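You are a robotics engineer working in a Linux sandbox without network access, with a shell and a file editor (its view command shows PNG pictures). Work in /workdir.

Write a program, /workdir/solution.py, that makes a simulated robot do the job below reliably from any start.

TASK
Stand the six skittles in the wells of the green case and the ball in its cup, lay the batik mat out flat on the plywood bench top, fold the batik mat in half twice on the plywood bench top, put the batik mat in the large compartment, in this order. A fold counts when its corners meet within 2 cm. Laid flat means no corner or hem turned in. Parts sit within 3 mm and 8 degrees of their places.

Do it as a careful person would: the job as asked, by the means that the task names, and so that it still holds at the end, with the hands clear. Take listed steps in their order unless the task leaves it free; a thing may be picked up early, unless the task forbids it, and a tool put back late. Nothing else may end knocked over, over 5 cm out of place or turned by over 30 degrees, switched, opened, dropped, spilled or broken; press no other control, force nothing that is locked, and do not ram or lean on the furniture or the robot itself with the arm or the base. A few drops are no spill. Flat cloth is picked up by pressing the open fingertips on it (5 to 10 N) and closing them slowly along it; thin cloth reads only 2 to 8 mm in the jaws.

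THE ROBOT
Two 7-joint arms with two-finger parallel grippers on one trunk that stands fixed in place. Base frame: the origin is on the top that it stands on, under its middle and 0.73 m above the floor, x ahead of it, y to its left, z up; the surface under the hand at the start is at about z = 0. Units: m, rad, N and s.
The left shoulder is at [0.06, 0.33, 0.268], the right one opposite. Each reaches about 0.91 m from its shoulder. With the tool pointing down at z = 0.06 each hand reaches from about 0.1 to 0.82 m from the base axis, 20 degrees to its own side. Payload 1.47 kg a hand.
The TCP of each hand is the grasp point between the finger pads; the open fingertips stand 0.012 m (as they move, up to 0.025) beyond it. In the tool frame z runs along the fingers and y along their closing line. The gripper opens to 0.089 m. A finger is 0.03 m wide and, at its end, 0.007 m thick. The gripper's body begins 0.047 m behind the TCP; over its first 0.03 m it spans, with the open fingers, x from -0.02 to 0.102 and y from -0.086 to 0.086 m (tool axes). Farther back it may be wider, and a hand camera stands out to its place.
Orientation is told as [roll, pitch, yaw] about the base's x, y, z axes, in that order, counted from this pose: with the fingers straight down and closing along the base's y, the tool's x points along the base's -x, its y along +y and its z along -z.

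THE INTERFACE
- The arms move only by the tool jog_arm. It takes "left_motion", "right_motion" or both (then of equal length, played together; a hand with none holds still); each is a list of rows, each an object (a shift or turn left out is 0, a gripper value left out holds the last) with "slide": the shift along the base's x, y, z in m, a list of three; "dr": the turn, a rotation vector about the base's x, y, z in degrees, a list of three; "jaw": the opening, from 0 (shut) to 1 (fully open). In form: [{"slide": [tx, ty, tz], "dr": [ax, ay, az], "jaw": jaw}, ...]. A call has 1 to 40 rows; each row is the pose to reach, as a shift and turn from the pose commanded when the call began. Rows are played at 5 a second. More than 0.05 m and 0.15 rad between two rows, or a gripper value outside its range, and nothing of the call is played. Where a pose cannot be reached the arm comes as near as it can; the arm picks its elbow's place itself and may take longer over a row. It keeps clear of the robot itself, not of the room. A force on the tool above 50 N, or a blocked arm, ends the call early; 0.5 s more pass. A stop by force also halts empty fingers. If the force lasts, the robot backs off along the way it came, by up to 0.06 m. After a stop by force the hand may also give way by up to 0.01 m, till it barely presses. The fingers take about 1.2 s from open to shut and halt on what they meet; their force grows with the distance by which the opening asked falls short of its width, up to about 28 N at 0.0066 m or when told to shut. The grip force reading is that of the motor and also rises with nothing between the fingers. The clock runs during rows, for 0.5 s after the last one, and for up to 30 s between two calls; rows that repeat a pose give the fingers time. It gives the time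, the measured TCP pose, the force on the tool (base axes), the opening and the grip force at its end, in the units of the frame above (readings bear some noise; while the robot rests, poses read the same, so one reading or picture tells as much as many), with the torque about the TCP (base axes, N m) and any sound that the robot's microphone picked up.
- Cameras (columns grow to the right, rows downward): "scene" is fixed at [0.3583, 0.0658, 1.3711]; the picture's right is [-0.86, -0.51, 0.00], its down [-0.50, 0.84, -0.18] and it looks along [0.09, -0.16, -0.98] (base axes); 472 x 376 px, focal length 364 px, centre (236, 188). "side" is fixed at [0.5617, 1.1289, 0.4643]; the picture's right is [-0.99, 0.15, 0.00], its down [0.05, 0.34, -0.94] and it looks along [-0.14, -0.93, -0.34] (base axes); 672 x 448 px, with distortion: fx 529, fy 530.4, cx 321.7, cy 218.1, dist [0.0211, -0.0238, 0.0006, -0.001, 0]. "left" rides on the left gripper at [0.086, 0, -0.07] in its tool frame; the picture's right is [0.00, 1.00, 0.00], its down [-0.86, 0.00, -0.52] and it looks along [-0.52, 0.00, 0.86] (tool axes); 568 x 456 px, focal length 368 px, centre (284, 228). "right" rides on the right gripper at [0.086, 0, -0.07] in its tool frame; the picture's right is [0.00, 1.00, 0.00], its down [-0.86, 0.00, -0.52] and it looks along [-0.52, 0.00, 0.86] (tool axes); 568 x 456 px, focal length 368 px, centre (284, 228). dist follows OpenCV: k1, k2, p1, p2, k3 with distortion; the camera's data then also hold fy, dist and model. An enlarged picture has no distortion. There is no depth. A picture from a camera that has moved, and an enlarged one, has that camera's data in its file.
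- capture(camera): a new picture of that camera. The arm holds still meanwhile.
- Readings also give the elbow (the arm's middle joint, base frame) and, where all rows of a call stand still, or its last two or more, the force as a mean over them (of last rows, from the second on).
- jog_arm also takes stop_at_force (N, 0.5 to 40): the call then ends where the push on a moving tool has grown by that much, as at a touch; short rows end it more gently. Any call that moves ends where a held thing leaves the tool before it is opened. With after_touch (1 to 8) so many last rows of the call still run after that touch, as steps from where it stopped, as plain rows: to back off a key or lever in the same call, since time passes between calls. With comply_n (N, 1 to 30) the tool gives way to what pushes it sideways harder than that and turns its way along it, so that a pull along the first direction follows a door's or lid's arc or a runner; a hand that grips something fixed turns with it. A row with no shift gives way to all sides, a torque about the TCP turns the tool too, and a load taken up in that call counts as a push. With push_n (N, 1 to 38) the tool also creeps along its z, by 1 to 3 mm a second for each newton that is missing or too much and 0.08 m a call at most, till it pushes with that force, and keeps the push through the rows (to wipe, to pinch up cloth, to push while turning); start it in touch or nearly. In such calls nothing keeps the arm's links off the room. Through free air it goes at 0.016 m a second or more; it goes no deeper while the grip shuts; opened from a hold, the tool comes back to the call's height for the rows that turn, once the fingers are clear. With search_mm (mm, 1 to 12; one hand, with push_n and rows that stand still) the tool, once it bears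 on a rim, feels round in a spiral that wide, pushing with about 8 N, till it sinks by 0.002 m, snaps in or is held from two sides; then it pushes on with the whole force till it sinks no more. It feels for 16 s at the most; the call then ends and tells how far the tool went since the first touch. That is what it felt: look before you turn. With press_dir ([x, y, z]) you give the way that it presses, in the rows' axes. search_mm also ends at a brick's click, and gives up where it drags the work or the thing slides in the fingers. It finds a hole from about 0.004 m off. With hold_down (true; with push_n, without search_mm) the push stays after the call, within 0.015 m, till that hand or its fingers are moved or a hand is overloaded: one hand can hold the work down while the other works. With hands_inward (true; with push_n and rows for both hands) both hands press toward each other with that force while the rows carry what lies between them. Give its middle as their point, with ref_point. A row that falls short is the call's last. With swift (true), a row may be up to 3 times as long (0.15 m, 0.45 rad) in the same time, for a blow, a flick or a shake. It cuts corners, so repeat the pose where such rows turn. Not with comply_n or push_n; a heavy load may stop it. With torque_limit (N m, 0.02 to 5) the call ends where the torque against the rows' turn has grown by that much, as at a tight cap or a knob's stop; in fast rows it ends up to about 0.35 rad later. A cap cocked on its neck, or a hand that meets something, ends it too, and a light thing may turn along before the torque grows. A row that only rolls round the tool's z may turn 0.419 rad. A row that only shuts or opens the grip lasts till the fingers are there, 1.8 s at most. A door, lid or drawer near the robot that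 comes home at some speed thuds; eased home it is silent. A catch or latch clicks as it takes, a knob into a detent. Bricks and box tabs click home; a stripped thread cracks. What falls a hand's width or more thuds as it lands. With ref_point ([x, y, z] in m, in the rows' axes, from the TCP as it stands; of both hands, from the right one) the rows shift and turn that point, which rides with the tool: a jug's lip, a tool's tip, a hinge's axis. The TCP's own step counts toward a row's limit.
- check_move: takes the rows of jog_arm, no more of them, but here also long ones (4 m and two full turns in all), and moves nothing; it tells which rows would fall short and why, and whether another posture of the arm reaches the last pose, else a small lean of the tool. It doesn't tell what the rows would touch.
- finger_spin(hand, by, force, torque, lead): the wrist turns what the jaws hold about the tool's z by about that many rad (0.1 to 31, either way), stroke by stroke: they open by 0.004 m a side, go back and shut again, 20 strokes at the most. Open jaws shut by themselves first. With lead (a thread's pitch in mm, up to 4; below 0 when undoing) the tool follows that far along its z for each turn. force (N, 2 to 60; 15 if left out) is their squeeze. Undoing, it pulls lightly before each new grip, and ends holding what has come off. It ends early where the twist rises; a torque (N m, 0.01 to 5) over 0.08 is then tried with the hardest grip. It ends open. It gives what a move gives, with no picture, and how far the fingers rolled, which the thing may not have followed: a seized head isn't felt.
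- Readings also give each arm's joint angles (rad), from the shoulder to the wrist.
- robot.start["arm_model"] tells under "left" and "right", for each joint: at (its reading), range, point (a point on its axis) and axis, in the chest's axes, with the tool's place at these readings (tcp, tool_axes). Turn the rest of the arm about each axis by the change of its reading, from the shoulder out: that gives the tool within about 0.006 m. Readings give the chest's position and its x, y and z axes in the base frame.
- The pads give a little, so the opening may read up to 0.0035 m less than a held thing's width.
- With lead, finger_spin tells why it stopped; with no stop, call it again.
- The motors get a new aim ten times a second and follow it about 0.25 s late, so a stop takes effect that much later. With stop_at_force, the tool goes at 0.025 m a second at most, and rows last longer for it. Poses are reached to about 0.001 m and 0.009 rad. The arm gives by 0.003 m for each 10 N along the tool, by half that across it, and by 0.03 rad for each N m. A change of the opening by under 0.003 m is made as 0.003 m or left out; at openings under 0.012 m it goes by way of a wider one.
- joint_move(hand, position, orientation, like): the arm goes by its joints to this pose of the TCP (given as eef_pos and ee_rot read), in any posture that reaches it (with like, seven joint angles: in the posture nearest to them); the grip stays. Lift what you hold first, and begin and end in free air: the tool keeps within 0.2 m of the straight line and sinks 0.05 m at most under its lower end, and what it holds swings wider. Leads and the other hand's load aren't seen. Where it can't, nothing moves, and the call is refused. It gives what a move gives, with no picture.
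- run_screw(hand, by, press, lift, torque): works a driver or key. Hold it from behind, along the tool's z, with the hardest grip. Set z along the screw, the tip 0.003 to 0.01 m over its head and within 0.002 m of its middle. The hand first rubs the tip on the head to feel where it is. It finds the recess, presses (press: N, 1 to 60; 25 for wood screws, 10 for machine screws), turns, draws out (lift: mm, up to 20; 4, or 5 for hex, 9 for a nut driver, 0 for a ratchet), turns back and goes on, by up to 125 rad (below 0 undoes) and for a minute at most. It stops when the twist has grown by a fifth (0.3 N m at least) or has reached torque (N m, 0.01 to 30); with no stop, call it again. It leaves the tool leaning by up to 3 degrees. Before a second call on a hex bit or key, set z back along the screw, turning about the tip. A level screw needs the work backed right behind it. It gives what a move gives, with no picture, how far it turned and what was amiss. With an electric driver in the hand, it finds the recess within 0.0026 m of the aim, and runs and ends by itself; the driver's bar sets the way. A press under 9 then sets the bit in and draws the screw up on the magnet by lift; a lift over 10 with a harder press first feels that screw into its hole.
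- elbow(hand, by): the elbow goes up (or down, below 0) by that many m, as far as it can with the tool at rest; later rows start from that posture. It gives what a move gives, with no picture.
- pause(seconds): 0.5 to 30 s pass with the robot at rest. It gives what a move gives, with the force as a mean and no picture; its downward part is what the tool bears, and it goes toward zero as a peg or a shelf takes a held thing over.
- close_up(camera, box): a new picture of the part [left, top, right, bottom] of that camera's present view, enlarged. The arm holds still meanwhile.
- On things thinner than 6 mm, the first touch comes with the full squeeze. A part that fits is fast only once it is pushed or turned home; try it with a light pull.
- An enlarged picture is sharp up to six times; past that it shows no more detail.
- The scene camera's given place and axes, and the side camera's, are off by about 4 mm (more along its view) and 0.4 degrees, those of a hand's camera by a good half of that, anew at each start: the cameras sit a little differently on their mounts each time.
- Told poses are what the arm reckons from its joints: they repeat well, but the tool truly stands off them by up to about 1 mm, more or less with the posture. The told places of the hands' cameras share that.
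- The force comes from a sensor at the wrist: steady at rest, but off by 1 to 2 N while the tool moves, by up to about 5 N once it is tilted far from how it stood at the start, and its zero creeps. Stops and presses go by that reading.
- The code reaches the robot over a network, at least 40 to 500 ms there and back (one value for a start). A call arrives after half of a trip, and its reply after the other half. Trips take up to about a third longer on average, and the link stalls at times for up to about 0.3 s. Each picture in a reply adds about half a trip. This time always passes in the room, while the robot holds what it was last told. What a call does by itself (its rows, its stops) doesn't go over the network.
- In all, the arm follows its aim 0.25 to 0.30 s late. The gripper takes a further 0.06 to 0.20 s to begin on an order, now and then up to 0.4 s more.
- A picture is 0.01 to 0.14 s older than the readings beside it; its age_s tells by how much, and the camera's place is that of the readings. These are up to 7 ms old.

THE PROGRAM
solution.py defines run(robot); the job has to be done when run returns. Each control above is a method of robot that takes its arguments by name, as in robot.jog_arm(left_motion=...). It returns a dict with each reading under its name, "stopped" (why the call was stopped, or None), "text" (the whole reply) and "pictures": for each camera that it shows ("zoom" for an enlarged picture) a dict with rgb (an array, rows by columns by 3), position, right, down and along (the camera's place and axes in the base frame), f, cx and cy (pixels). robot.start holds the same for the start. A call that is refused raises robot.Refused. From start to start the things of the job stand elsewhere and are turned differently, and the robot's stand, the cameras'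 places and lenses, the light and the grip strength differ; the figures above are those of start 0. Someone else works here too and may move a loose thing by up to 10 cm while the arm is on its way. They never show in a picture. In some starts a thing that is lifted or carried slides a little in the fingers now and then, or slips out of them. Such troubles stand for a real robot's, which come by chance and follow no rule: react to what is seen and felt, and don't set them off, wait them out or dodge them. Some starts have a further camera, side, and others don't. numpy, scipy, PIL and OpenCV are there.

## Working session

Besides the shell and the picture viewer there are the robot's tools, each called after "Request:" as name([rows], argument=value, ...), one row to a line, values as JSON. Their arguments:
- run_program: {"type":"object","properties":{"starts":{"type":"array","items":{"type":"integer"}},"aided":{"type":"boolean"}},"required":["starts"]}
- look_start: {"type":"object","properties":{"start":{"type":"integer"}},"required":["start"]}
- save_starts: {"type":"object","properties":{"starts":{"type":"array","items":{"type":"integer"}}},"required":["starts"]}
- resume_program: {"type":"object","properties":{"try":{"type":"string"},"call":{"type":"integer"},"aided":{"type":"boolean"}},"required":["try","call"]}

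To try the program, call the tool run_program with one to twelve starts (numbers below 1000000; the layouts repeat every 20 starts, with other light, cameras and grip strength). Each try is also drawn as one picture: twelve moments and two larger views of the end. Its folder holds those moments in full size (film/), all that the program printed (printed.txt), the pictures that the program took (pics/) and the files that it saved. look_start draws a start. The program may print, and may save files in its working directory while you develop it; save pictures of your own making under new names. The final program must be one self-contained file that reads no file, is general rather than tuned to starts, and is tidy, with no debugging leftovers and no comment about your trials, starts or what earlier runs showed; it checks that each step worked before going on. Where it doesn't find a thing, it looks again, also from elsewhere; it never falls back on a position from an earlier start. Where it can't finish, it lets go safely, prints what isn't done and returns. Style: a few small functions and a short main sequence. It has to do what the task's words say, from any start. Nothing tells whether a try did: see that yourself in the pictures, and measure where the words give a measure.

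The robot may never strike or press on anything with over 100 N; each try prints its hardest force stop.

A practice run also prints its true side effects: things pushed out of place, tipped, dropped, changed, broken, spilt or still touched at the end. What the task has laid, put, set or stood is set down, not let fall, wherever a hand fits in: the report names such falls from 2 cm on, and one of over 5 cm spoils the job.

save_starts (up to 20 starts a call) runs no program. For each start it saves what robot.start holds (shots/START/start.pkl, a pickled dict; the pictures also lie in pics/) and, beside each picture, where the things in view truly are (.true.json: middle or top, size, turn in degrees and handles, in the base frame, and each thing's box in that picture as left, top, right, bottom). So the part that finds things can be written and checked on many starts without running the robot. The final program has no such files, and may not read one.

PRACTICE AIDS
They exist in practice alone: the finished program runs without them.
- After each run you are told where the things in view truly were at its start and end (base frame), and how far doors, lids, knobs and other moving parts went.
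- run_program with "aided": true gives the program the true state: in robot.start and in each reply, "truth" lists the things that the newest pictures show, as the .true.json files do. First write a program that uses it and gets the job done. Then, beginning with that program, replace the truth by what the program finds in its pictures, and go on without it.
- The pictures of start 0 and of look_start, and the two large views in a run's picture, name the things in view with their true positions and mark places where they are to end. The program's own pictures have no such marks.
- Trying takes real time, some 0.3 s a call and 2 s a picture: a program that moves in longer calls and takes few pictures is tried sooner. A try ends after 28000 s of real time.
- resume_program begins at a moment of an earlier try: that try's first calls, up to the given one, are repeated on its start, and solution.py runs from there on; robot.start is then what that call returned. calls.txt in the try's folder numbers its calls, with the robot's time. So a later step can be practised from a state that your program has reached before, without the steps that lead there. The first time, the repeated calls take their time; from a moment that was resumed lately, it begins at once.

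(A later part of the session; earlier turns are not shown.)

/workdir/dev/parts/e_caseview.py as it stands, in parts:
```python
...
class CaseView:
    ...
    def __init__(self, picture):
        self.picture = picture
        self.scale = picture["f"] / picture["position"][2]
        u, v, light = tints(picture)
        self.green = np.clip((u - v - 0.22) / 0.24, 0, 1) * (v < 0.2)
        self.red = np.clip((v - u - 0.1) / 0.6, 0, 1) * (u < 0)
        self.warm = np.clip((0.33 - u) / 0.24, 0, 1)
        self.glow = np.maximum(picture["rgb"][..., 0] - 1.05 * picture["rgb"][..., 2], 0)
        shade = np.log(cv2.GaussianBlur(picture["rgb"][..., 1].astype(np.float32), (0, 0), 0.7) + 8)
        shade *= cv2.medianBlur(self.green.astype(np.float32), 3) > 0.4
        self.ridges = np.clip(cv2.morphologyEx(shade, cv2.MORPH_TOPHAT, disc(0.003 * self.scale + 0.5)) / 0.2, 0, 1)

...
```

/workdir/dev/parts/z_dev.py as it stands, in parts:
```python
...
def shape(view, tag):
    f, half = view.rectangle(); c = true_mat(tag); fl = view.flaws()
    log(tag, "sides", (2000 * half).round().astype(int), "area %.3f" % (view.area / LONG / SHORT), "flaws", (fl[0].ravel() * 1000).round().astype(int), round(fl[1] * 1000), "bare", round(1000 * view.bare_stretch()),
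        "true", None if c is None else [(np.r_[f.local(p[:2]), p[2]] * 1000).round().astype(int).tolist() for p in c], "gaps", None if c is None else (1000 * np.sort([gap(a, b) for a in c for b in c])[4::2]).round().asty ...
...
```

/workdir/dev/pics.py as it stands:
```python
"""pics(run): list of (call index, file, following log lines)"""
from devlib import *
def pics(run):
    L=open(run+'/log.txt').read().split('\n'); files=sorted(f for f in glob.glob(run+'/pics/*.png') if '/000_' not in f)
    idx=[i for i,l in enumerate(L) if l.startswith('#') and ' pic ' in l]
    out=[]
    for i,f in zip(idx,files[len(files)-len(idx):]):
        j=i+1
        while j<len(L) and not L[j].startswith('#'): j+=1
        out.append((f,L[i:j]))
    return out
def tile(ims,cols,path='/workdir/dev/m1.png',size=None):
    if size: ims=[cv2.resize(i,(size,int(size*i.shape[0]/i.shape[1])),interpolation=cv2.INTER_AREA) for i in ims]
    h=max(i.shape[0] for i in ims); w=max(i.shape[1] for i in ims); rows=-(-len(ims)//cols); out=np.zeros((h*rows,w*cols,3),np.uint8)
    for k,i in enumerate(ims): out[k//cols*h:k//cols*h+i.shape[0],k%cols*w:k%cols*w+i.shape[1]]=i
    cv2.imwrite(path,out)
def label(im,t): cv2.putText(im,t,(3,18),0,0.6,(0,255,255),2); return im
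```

```bash
cd /workdir; for s in 32 33 34 35 36 37 38 39 40 41 43 45; do echo "== $s"; grep -E "^   (spread|step[0-9]) " runs/034_start$s/log.txt | sed -e 's/  */ /g; s/, /,/g' | cut -c1-190 | awk '/step3/{n++; if(n>2) next} {print}'; done
cd dev; cat > t.py <<'EOF'
from pics import *
ims=[]
for s in (33,35,36,37,39,40,41,43,45):
    P=pics(f'/workdir/runs/034_start{s}')
    i=[k for k,(f,L) in enumerate(P) if any('step2' in l for l in L)][0]
    ims.append(label(cv2.imread(P[i+1][0]),f'{s}'))
tile(ims,3)
EOF
python3 t.py
```

```text
== 32
 spread sides [292 410] area 1.009 flaws [ 5 2 1 21] 15 bare 0 true [[144,-207,3],[136,188,17],[-144,212,4],[-144,-203,1]] gaps [281 288 396 415 481 508]
 step0 sides [291 413] area 1.010 flaws [ 5 2 1 20] 15 bare 54 true [[144,-208,2],[137,192,7],[-144,213,4],[-144,-203,1]] gaps [282 288 400 417 486 510]
 spread sides [292 413] area 1.015 flaws [ 2 1 1 21] 15 bare 0 true [[144,-205,2],[133,192,19],[-146,212,1],[-149,-203,1]] gaps [280 293 398 414 485 508]
 step0 sides [292 415] area 1.019 flaws [ 3 1 2 20] 15 bare 55 true [[144,-205,3],[136,194,7],[-146,213,1],[-148,-204,1]] gaps [283 291 399 417 488 509]
 spread sides [292 413] area 1.013 flaws [ 5 0 3 20] 15 bare 0 true [[142,-207,3],[134,193,19],[-146,213,1],[-145,-201,1]] gaps [281 287 400 414 483 509]
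 step0 sides [292 414] area 1.018 flaws [ 2 1 2 20] 14 bare 54 true [[144,-206,2],[136,194,7],[-146,213,2],[-148,-204,1]] gaps [282 292 400 417 489 509]
 spread sides [291 414] area 1.012 flaws [ 2 2 3 20] 14 bare 0 true [[143,-206,3],[134,193,19],[-148,213,1],[-149,-202,1]] gaps [283 292 399 415 486 510]
 step0 sides [293 415] area 1.020 flaws [ 2 0 1 19] 14 bare 54 true [[145,-206,3],[135,195,7],[-147,213,1],[-149,-203,1]] gaps [283 293 402 416 489 510]
 spread sides [291 412] area 1.010 flaws [ 4 1 3 20] 14 bare 28 true [[141,-208,3],[132,194,19],[-148,212,1],[-144,-202,1]] gaps [281 286 402 414 483 510]
 step0 sides [293 415] area 1.020 flaws [ 2 1 2 19] 13 bare 55 true [[144,-207,2],[134,196,7],[-147,214,1],[-149,-203,1]] gaps [282 292 403 417 490 511]
 spread sides [291 413] area 1.011 flaws [ 2 1 3 20] 15 bare 0 true [[143,-207,3],[132,194,19],[-148,212,1],[-148,-202,1]] gaps [281 290 401 415 486 510]
 step0 sides [293 415] area 1.021 flaws [ 2 0 2 19] 13 bare 54 true [[144,-206,3],[134,197,7],[-147,214,1],[-148,-203,1]] gaps [282 292 403 417 490 511]
 spread sides [291 413] area 1.013 flaws [ 2 2 3 20] 14 bare 0 true [[143,-207,3],[132,195,18],[-148,212,1],[-149,-202,1]] gaps [281 292 402 414 487 510]
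 step0 sides [293 415] area 1.022 flaws [ 2 0 2 19] 14 bare 54 true [[144,-206,3],[135,196,7],[-147,214,1],[-149,-204,1]] gaps [283 294 403 417 491 511]
 spread sides [291 413] area 1.012 flaws [ 1 2 2 20] 14 bare 0 true [[143,-207,3],[132,196,18],[-148,212,1],[-149,-203,1]] gaps [281 291 403 415 487 510]
 step0 sides [292 415] area 1.020 flaws [ 3 0 2 20] 14 bare 53 true [[144,-207,2],[134,196,7],[-147,213,1],[-149,-204,1]] gaps [282 293 403 417 490 511]
== 33
 spread sides [266 402] area 0.878 flaws [21 1 15 7] 26 bare 47 true [[155,188,4],[75,-194,13],[-110,-184,1],[-135,203,6]] gaps [185 291 388 390 449 456]
 step0 sides [266 402] area 0.878 flaws [22 1 15 6] 26 bare 47 true [[155,188,4],[75,-194,13],[-110,-184,1],[-135,203,6]] gaps [185 291 388 390 449 456]
 spread sides [290 410] area 1.000 flaws [ 5 8 12 5] 11 bare 35 true [[146,202,4],[135,-200,8],[-144,-202,1],[-145,198,9]] gaps [280 291 400 402 487 497]
 step0 sides [291 410] area 1.004 flaws [2 9 3 5] 8 bare 30 true [[145,203,4],[142,-206,6],[-148,-204,1],[-146,198,9]] gaps [291 291 402 409 496 501]
 step1 sides [143 412] area 0.498 flaws [1 5 4 8] 6 bare 347 true [[67,203,13],[69,-202,7],[67,-205,6],[63,201,2]] gaps [ 3 12 404 406 406 408]
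 step2 sides [144 204] area 0.249 flaws [2 1 3 4] 4 bare 303 true [[68,94,2],[70,104,6],[70,100,9],[66,97,1]] gaps [ 3 5 9 9 10 10]
 step3 sides [142 204] area 0.245 flaws [11 5 1 0] 9 bare 320 true [[-63,-91,31],[-62,-95,38],[-65,-86,39],[-66,-93,32]] gaps [ 4 7 8 9 9 10]
 step3 sides [143 203] area 0.245 flaws [12 5 1 4] 10 bare 322 true [[-62,-91,31],[-58,-90,35],[-65,-77,34],[-63,-94,32]] gaps [ 3 6 7 14 15 17]
== 34
 spread sides [287 373] area 0.872 flaws [52 2 2 10] 42 bare 91 true [[-148,184,3],[-80,-223,1],[151,-191,35],[134,176,1]] gaps [236 282 369 413 453 481]
 step0 sides [287 374] area 0.872 flaws [52 2 2 10] 42 bare 91 true [[-148,185,3],[-81,-223,1],[151,-191,35],[134,176,1]] gaps [236 282 369 413 453 481]
 spread sides [289 380] area 0.845 flaws [60 1 4 11] 50 bare 65 true [[-149,189,3],[-82,-204,1],[141,-181,44],[134,180,1]] gaps [228 283 363 399 441 471]
 step0 sides [289 367] area 0.844 flaws [57 0 7 11] 48 bare 67 true [[-149,183,3],[-82,-211,1],[141,-187,44],[134,174,1]] gaps [228 283 363 399 441 471]
 spread sides [284 346] area 0.749 flaws [91 2 23 6] 68 bare 114 true [[-147,170,3],[-24,-166,1],[94,-219,16],[134,160,1]] gaps [130 281 358 362 381 457]
 step0 sides [284 346] area 0.748 flaws [91 2 24 5] 68 bare 112 true [[-147,170,3],[-24,-166,1],[94,-219,16],[134,160,1]] gaps [130 281 358 362 381 457]
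 spread sides [289 349] area 0.834 flaws [31 0 10 12] 26 bare 240 true [[173,-181,9],[137,165,8],[-147,176,1],[-85,-135,13]] gaps [262 285 317 348 373 480]
 step0 sides [289 349] area 0.834 flaws [31 0 10 12] 26 bare 242 true [[173,-181,9],[137,165,8],[-147,175,1],[-85,-135,13]] gaps [262 285 317 348 373 480]
 spread sides [288 405] area 0.980 flaws [14 7 5 8] 11 bare 38 true [[150,-197,1],[140,197,7],[-140,204,1],[-128,-189,1]] gaps [278 280 393 394 470 495]
 step0 sides [287 407] area 0.984 flaws [13 4 4 10] 12 bare 39 true [[152,-200,1],[138,197,2],[-142,206,1],[-129,-192,1]] gaps [280 281 397 398 472 501]
 spread sides [289 406] area 0.987 flaws [15 1 1 11] 12 bare 13 true [[147,-204,1],[134,199,9],[-147,205,4],[-130,-184,1]] gaps [278 282 389 403 466 504]
 step0 sides [290 408] area 1.000 flaws [13 0 1 8] 10 bare 9 true [[149,-204,1],[136,201,10],[-148,206,3],[-131,-189,1]] gaps [281 284 396 406 473 507]
 spread sides [290 409] area 0.998 flaws [14 3 1 6] 10 bare 13 true [[151,-204,3],[142,197,10],[-144,206,3],[-130,-192,1]] gaps [281 287 398 402 475 506]
 step0 sides [290 409] area 1.000 flaws [14 2 1 7] 10 bare 16 true [[150,-205,2],[141,197,10],[-146,207,2],[-130,-192,1]] gaps [281 287 399 402 474 507]
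 spread sides [287 365] area 0.879 flaws [20 1 3 6] 30 bare 35 true [[135,-215,4],[144,171,11],[-145,186,3],[-93,-179,1]] gaps [231 289 368 386 423 489]
 step0 sides [288 365] area 0.878 flaws [20 1 3 7] 30 bare 20 true [[135,-215,4],[143,171,11],[-145,186,3],[-93,-179,1]] gaps [231 289 368 386 423 489]
== 35
 spread sides [291 361] area 0.886 flaws [46 1 9 2] 36 bare 286 true [[160,-213,1],[147,181,4],[-146,184,6],[-33,-158,1]] gaps [201 292 360 384 394 501]
 step0 sides [291 361] area 0.885 flaws [46 1 9 2] 36 bare 238 true [[160,-212,1],[147,181,4],[-146,184,6],[-33,-158,1]] gaps [201 292 360 384 394 501]
 spread sides [288 410] area 0.998 flaws [ 9 3 10 8] 8 bare 19 true [[144,-192,2],[140,203,7],[-142,208,4],[-137,-197,9]] gaps [281 282 395 404 486 492]
 step0 sides [288 412] area 1.000 flaws [ 4 3 9 10] 8 bare 30 true [[146,-195,1],[141,200,2],[-141,209,3],[-142,-201,5]] gaps [282 288 395 411 491 496]
 step1 sides [144 413] area 0.503 flaws [2 1 7 9] 9 bare 367 true [[71,-198,8],[62,204,9],[65,211,1],[65,-204,2]] gaps [ 10 11 402 408 408 414]
 step2 sides [145 203] area 0.249 flaws [5 1 3 7] 5 bare 335 true [[72,98,21],[65,96,8],[68,104,1],[67,96,24]] gaps [ 7 11 15 16 21 24]
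 step3 sides [146 206] area 0.254 flaws [4 1 2 6] 8 bare 569 true [[68,92,25],[64,93,14],[69,103,5],[68,82,22]] gaps [10 12 14 14 23 27]
 step3 sides [146 206] area 0.254 flaws [4 2 3 6] 10 bare 569 true [[67,92,25],[64,93,14],[69,103,5],[67,82,22]] gaps [10 12 14 14 23 27]
== 36
 spread sides [286 406] area 0.943 flaws [16 1 22 9] 27 bare 34 true [[146,193,1],[94,-188,22],[-127,-211,1],[-146,203,2]] gaps [223 292 385 414 459 487]
 step0 sides [285 406] area 0.943 flaws [15 0 22 10] 28 bare 36 true [[146,192,1],[93,-189,22],[-127,-211,1],[-145,203,2]] gaps [223 292 385 414 459 487]
 spread sides [290 411] area 1.005 flaws [0 1 9 7] 6 bare 56 true [[145,198,1],[136,-200,11],[-148,-207,1],[-147,207,1]] gaps [284 292 398 414 496 500]
 step0 sides [292 412] area 1.016 flaws [1 0 9 8] 7 bare 0 true [[147,199,1],[138,-201,10],[-146,-210,1],[-147,209,1]] gaps [285 294 400 419 499 503]
 step1 sides [145 413] area 0.509 flaws [0 1 6 6] 5 bare 371 true [[71,201,1],[62,-200,12],[69,-210,3],[66,209,1]] gaps [ 9 15 401 409 411 419]
 step2 sides [144 206] area 0.252 flaws [ 2 0 3 10] 7 bare 337 true [[72,84,2],[63,97,1],[61,100,15],[68,94,1]] gaps [ 5 11 14 15 16 23]
 step3 sides [147 204] area 0.256 flaws [2 0 7 6] 10 bare 262 true [[71,91,7],[64,98,7],[72,82,17],[68,100,5]] gaps [ 5 9 10 13 21 22]
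== 37
 spread sides [291 410] area 1.005 flaws [ 0 19 10 2] 13 bare 6 true [[146,206,1],[143,-196,1],[-146,-210,1],[-129,192,19]] gaps [276 290 402 403 474 508]
 step0 sides [290 410] area 1.005 flaws [ 1 10 8 2] 8 bare 0 true [[147,207,1],[146,-199,1],[-145,-210,1],[-136,200,15]] gaps [283 291 406 410 488 509]
 step1 sides [144 416] area 0.507 flaws [1 3 9 6] 7 bare 374 true [[66,208,2],[67,-202,2],[64,-213,4],[65,204,1]] gaps [ 4 11 406 410 417 421]
 step2 sides [147 207] area 0.258 flaws [3 7 1 5] 5 bare 290 true [[70,91,2],[71,97,12],[67,102,14],[69,89,1]] gaps [ 3 7 12 14 16 18]
 step3 sides [158 209] area 0.276 flaws [ 4 1 15 15] 14 bare 333 true [[62,105,7],[63,102,17],[80,84,15],[61,104,5]] gaps [ 2 10 12 26 29 30]
== 38
 spread sides [289 380] area 0.865 flaws [ 2 57 14 3] 47 bare 140 true [[-146,-189,1],[-70,210,18],[159,189,27],[142,-179,8]] gaps [230 288 369 407 443 486]
 step0 sides [289 381] area 0.865 flaws [ 2 57 14 3] 47 bare 141 true [[-146,-190,1],[-71,210,18],[158,189,27],[142,-179,8]] gaps [230 288 369 407 443 486]
 spread sides [262 366] area 0.746 flaws [ 4 61 21 28] 43 bare 219 true [[-124,-189,1],[-28,158,1],[89,212,1],[124,-164,1]] gaps [129 249 356 360 378 454]
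 step0 sides [262 366] area 0.747 flaws [ 4 61 21 27] 43 bare 220 true [[-124,-189,1],[-28,158,1],[89,212,1],[124,-164,1]] gaps [129 249 356 360 378 454]
 step0 sides [218 488] area 0.592 flaws [ 2 3 106 142] 102 bare 211 true [[-107,-249,25],[49,76,8],[-80,243,11],[97,-90,1]] gaps [173 211 260 361 377 492]
 step0 sides [223 476] area 0.588 flaws [ 6 2 111 140] 100 bare 381 true [[-93,-241,27],[47,80,1],[-78,219,41],[98,-75,1]] gaps [164 191 254 345 351 460]
== 39
 spread sides [291 408] area 1.002 flaws [ 4 6 10 6] 9 bare 19 true [[147,201,1],[139,-200,1],[-142,-202,1],[-142,200,13]] gaps [281 290 401 403 489 496]
 step0 sides [289 411] area 1.006 flaws [4 3 0 6] 7 bare 0 true [[149,202,1],[149,-205,1],[-142,-203,1],[-143,205,10]] gaps [290 292 408 409 499 504]
 step1 sides [144 413] area 0.503 flaws [1 1 7 5] 5 bare 374 true [[71,206,1],[70,-203,2],[67,-205,2],[66,211,1]] gaps [ 4 7 409 411 414 416]
 step2 sides [144 200] area 0.248 flaws [3 2 2 4] 10 bare 313 true [[73,95,1],[67,108,17],[57,97,9],[67,101,1]] gaps [ 9 13 17 17 18 21]
 step3 sides [146 206] area 0.258 flaws [6 3 2 8] 9 bare 330 true [[73,95,6],[69,96,20],[62,88,13],[68,102,5]] gaps [ 9 13 14 15 17 18]
 step3 sides [146 206] area 0.257 flaws [7 3 2 9] 8 bare 331 true [[72,96,6],[69,96,20],[62,88,13],[67,103,5]] gaps [ 9 13 14 15 17 18]
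== 40
 spread sides [286 409] area 0.970 flaws [0 4 8 5] 19 bare 74 true [[147,201,1],[139,-193,1],[-145,-206,1],[-142,206,1]] gaps [285 289 393 412 488 501]
 step0 sides [287 410] area 0.997 flaws [0 3 7 4] 6 bare 4 true [[146,204,1],[139,-196,1],[-145,-207,1],[-142,207,1]] gaps [284 288 399 413 491 503]
 step1 sides [144 414] area 0.504 flaws [0 2 8 7] 7 bare 370 true [[67,208,3],[65,-197,3],[66,-209,3],[67,209,1]] gaps [ 2 13 405 405 417 418]
 step2 sides [146 206] area 0.256 flaws [1 5 3 7] 5 bare 293 true [[69,94,3],[68,99,11],[71,104,15],[70,96,1]] gaps [ 3 7 9 11 16 16]
 step3 sides [150 207] area 0.264 flaws [ 5 1 4 10] 8 bare 356 true [[65,98,7],[62,95,16],[76,85,15],[66,102,5]] gaps [ 4 10 14 17 19 22]
== 41
 spread sides [290 408] area 0.996 flaws [ 3 21 9 7] 15 bare 19 true [[138,210,1],[145,-195,1],[-140,-204,1],[-126,191,23]] gaps [266 285 396 405 472 499]
 step0 sides [290 408] area 1.002 flaws [1 8 8 1] 7 bare 0 true [[148,211,1],[150,-196,1],[-141,-207,1],[-138,201,11]] gaps [286 291 407 408 491 508]
 step1 sides [143 415] area 0.503 flaws [ 2 2 10 6] 7 bare 371 true [[68,211,2],[71,-200,2],[64,-208,9],[67,203,1]] gaps [ 7 13 404 411 412 419]
 step2 sides [144 202] area 0.247 flaws [5 1 2 4] 5 bare 313 true [[72,102,2],[32,96,5],[66,98,17],[70,95,1]] gaps [ 7 17 17 36 38 40]
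 step3 sides [147 209] area 0.263 flaws [3 2 7 4] 7 bare 363 true [[69,103,6],[28,91,9],[79,83,11],[67,102,5]] gaps [ 3 23 23 40 43 51]
== 43
 spread sides [292 408] area 1.004 flaws [ 4 1 3 16] 13 bare 10 true [[139,-205,2],[141,191,8],[-145,214,1],[-146,-202,3]] gaps [285 287 396 416 487 506]
 step0 sides [291 408] area 1.005 flaws [ 4 1 1 11] 8 bare 3 true [[141,-206,1],[143,195,10],[-145,216,1],[-148,-201,3]] gaps [288 289 402 417 492 510]
 step1 sides [142 414] area 0.498 flaws [1 4 9 9] 8 bare 368 true [[58,-208,2],[64,198,10],[62,213,1],[55,-206,1]] gaps [ 4 17 405 406 419 420]
 step2 sides [146 204] area 0.253 flaws [4 9 3 5] 7 bare 353 true [[67,107,13],[67,86,9],[64,99,1],[-7,40,9]] gaps [ 14 16 21 87 93 100]
 step3 sides [145 205] area 0.253 flaws [5 6 2 2] 8 bare 379 true [[-67,-102,21],[-70,-92,14],[-72,-103,5],[8,-24,10]] gaps [ 13 14 17 103 109 113]
== 45
 spread sides [292 410] area 1.008 flaws [12 1 1 16] 12 bare 20 true [[-146,209,3],[-132,-198,10],[147,-211,6],[140,190,8]] gaps [280 286 401 408 474 512]
 step0 sides [292 409] area 1.009 flaws [7 0 1 9] 8 bare 7 true [[-145,208,3],[-138,-204,7],[148,-212,4],[145,195,5]] gaps [286 291 407 412 489 512]
 step1 sides [146 412] area 0.509 flaws [3 1 6 7] 7 bare 371 true [[67,210,1],[64,-206,1],[69,-210,12],[68,199,7]] gaps [ 13 13 405 409 416 421]
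 step2 sides [147 201] area 0.247 flaws [3 7 4 3] 10 bare 327 true [[68,94,1],[71,12,11],[74,100,1],[69,84,6]] gaps [ 9 11 17 73 83 89]
 step3 sides [145 210] area 0.259 flaws [2 7 3 4] 5 bare 447 true [[-67,-102,5],[-62,-8,12],[-71,-107,8],[-67,-96,9]] gaps [ 7 7 11 89 95 100]
```

View /workdir/dev/m1.png

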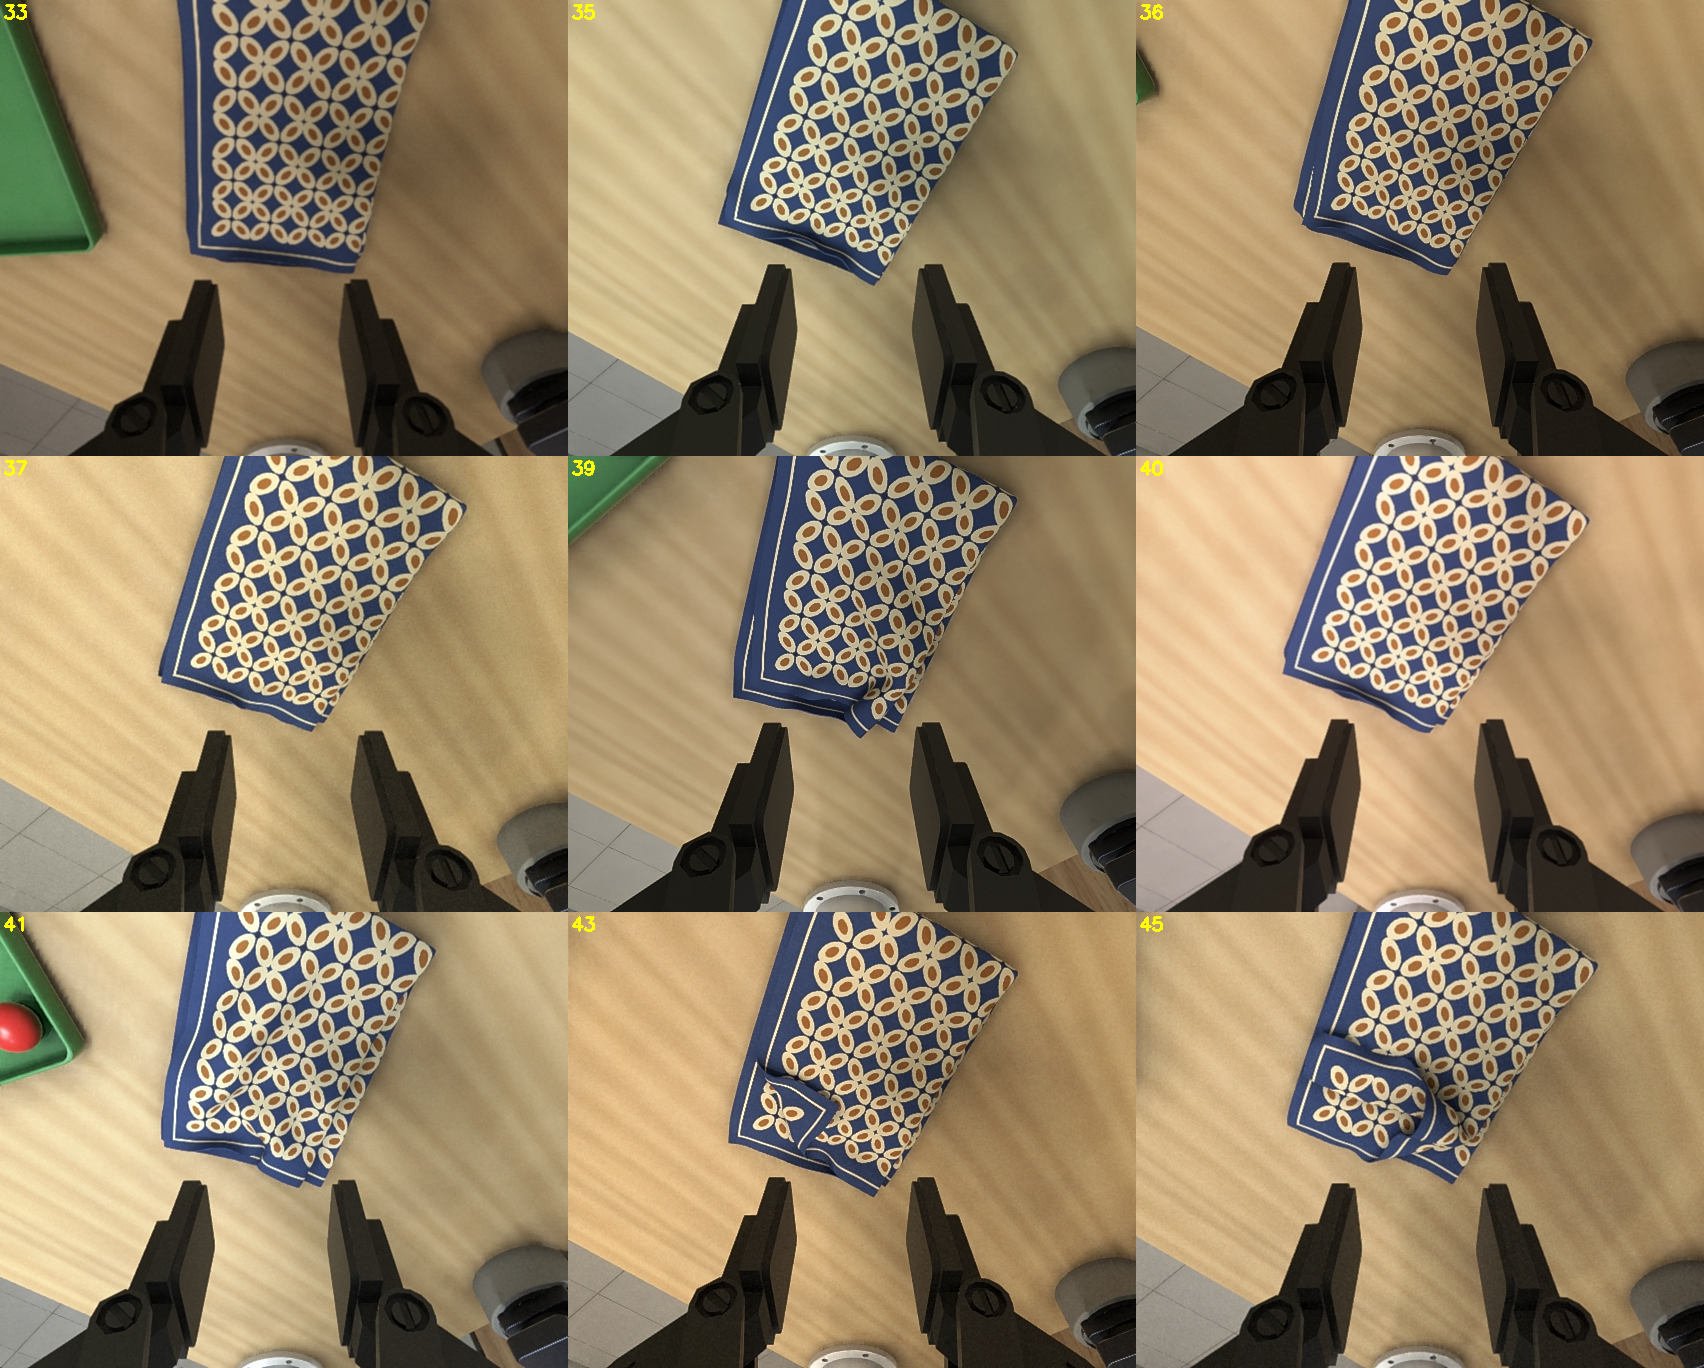

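```bash
cd /workdir; grep RES runs/032_start23/log.txt; cd dev; cat > t.py <<'EOF'
from pics import *
ims=[]
for s,tag,ks in ((32,'step0',(0,1)),(34,'step0',(0,1,2,3,4,7)),(38,'step0',(0,1,2,3)),(33,'step3',(0,1)),(35,'step3',(0,)),(39,'step3',(0,))):
    P=[p for p in pics(f'/workdir/runs/034_start{s}') if any(tag in l for l in p[1])]
    for k in ks:
        im=cv2.imread(P[k][0]); h,w=im.shape[:2]; ims.append(label(im,f'{s} {tag} {k}'))
tile(ims,4,size=430)
EOF
python3 t.py; cd ..; for s in 33 35 39; do grep -n -A3 -B16 -m1 "step3 sides" runs/034_start$s/log.txt | sed -e 's/ {}//; s/\b0\.\([0-9]\)/.\1/g; s/, /,/g; s/np.float32//g' | cut -c1-170 | grep -E "jog|plan|MAT staged|unmoved"; grep -m1 "   plan" runs/034_start$s/log.txt; done; grep -n "stopped" runs/034_start33/log.txt | head -5 | cut -c1-260
```

```text
RES (-1, 1) start [-124, 182, 20]
RES (-1, 1) combed [-142, 200, 18]
RES (-1, 1) pressed 7s [-141, 201, 17]
RES (-1, 1) pinched 0.002 [-149, 202, 23]
RES (-1, 1) pressed [-149, 201, 22]
RES (1, 1) start [132, 220, 1]
RES (1, 1) held 0 0.002 [147, 237, 1]
RES (1, 1) held 10 0.002 [164, 255, 1]
RES (1, 1) held 50 0.002 [179, 270, 1]
RES (1, 1) pressed 1s [179, 270, 1]
RES (1, 1) pressed 7s [180, 270, 1]
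RES (1, -1) start [168, -128, 17]
RES (1, -1) pinched 0.0025 [179, -139, 14]
RES (1, -1) pressed [179, -139, 14]
500-#297 t497.0 jog_a L [ .411 -.083  .025] r[ 4  0 35] F[-.8,.3,7.4] o45.6 c0.21 s0.0
501-#298 t500.0 jog_a L [ .404 -.073  .027] r[15  0 35] F[2.3,-3.6,6.5] o11.1 c0.21 s0.0
502-#299 t501.0 jog_a L [ .402 -.07   .042] r[ 1  0 35] F[.0,-.5,.3] o10.8 c0.20 s0.0
503-#300 t509.7 jog_a L [ .604 -.107  .04 ] r[  0   0 175] F[-.4,.2,.3] o3.9 c0.16 s-.3
504-   MAT staged [[.456,-.025,.002],[.448,-.024,.006],[.464,-.022,.01],[.452,-.027,.001]] open .2 top .053
506-   unmoved [-.019 -.009]
507-#302 t515.3 jog_a L [.525 .187 .05 ] r[   0    0 -136] F[-.2,-.4,.1] o3.6 c0.21 s-.3
508-#303 t517.3 jog_a L [.525 .187 .05 ] r[   0    0 -135] F[.0,-.3,.0] o32.7 c0.21 s-.3
509-#304 t518.7 jog_a L [.525 .187 .189] r[   0    0 -135] F[-.4,-.3,.0] o32.7 c0.22 s-.1
   plan 1 1.38 [ 0.597 -0.179  1.478  0.04 ] [-55.038  84.693 134.693] 36 23
556-#346 t587.2 jog_a L [ .43  -.044  .024] r[  -3    0 -155] F[-.5,1.0,6.3] o54.1 c0.22 s0.0
557-#347 t590.4 jog_a L [ .423 -.029  .027] r[ -15    0 -155] F[1.6,-3.4,6.8] o10.6 c0.21 s0.0
558-#348 t591.6 jog_a L [ .421 -.025  .042] r[  -1    0 -155] F[.3,-.4,-.1] o10.6 c0.22 s0.0
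559-#349 t594.7 jog_a L [.548 .171 .04 ] r[  0   0 -87] F[.6,-1.3,.2] o9.9 c0.26 s-.1
560-   MAT staged [[.384,.191,.022],[.385,.187,.009],[.377,.187,.001],[.394,.191,.018]] open .22 top .049
562-   unmoved [-.107  .094]
563-#351 t599.0 jog_a L [.821 .206 .05 ] r[ 18  -4 -88] F[.7,-.4,.2] o9.9 c0.15 s-.2
564-#352 t601.0 jog_a L [.822 .206 .05 ] r[ 18  -4 -88] F[.6,-.4,-.4] o32.7 c0.15 s-.2
565-#353 t602.7 jog_a L [.821 .205 .19 ] r[ 21  -5 -88] F[.4,-.7,.0] o32.7 c0.21 s-.2
   plan -1 0.61 [0.475 0.168 0.047 0.04 ] [-65.345   2.703   2.703] 12 17
471-#285 t489.7 jog_a L [ .389 -.052  .024] r[  -4    0 -155] F[-2.0,.3,7.4] o50.0 c0.20 s0.0
472-#286 t493.1 jog_a L [ .383 -.039  .027] r[ -15    0 -155] F[.7,-1.7,6.4] o8.0 c0.20 s0.0
473-#287 t494.4 jog_a L [ .381 -.036  .043] r[   0    0 -155] F[-.1,-.1,-.3] o7.2 c0.20 s0.0
474-#288 t496.8 jog_a L [.454 .137 .04 ] r[   0    0 -113] F[-.3,-.5,-.2] o6.4 c0.23 s-.0
475-   MAT staged [[.32,.229,.001],[.313,.223,.018],[.32,.213,.01],[.313,.224,.001]] open .21 top .047
477-   unmoved [.159 .002]
478-#290 t501.4 jog_a L [.731 .075 .05 ] r[   6    0 -104] F[.0,-.1,-.5] o6.4 c0.18 s-.1
479-#291 t503.4 jog_a L [.731 .075 .05 ] r[   6    0 -104] F[-.2,-.1,.0] o32.8 c0.18 s-.1
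480-#292 t504.9 jog_a L [.731 .075 .189] r[   9   -1 -104] F[.0,.1,-.8] o32.8 c0.22 s-.1
   plan -1 0.33 [ 0.387  0.166 -0.413  0.04 ] [-65.081 -23.669 -13.669] 8 17
305:#166 t250.0 jog_a L [0.275 0.068 0.3  ] r[   0    0 -145] F[1.0, -2.1, 0.0] o2.4 c0.19 s-0.4 R [ 0.525 -0.288  0.3  ] r[   0    0 -145] F[-0.7, 1.7, -0.4] o2.4 c0.10 s0.6 stopped in row 2 (right hand): the force on the tool changed by as much as was asked;
326:#182 t287.1 jog_a L [0.293 0.042 0.299] r[  0   0 170] F[1.2, -1.8, 0.1] o2.1 c0.25 s-0.0 R [ 0.507 -0.263  0.299] r[   0    0 -145] F[-0.9, 1.5, -0.3] o2.4 c0.12 s0.6 stopped in row 2 (right hand): the force on the tool changed by as much as was asked; th
368:#206 t334.1 jog_a L [0.31  0.019 0.3  ] r[  0   0 125] F[1.1, -2.1, 0.1] o2.4 c0.25 s0.0 R [ 0.49  -0.239  0.299] r[  0   0 125] F[-1.0, 1.4, -0.3] o2.4 c0.09 s0.9 stopped in row 1 (left hand): the force on the tool changed by as much as was asked; the com
541:#319 t540.7 jog_a L [0.521 0.199 0.032] r[-5  0 31] F[-1.1, 0.1, 4.0] o24.3 c0.28 s0.0 stopped in row 4 (left hand): the force on the tool passed its limit at 50 N (the readings are from after the stop); the commanded pose is now the measured one
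549:#326 t551.3 jog_a L [0.516 0.201 0.048] r[-2  0 31] F[-1.0, -1.2, 2.7] o48.9 c0.28 s0.0 stopped in row 1 (left hand): the force on the tool changed by as much as was asked; the commanded pose now lies on the row's line, as far along as the tool got
```

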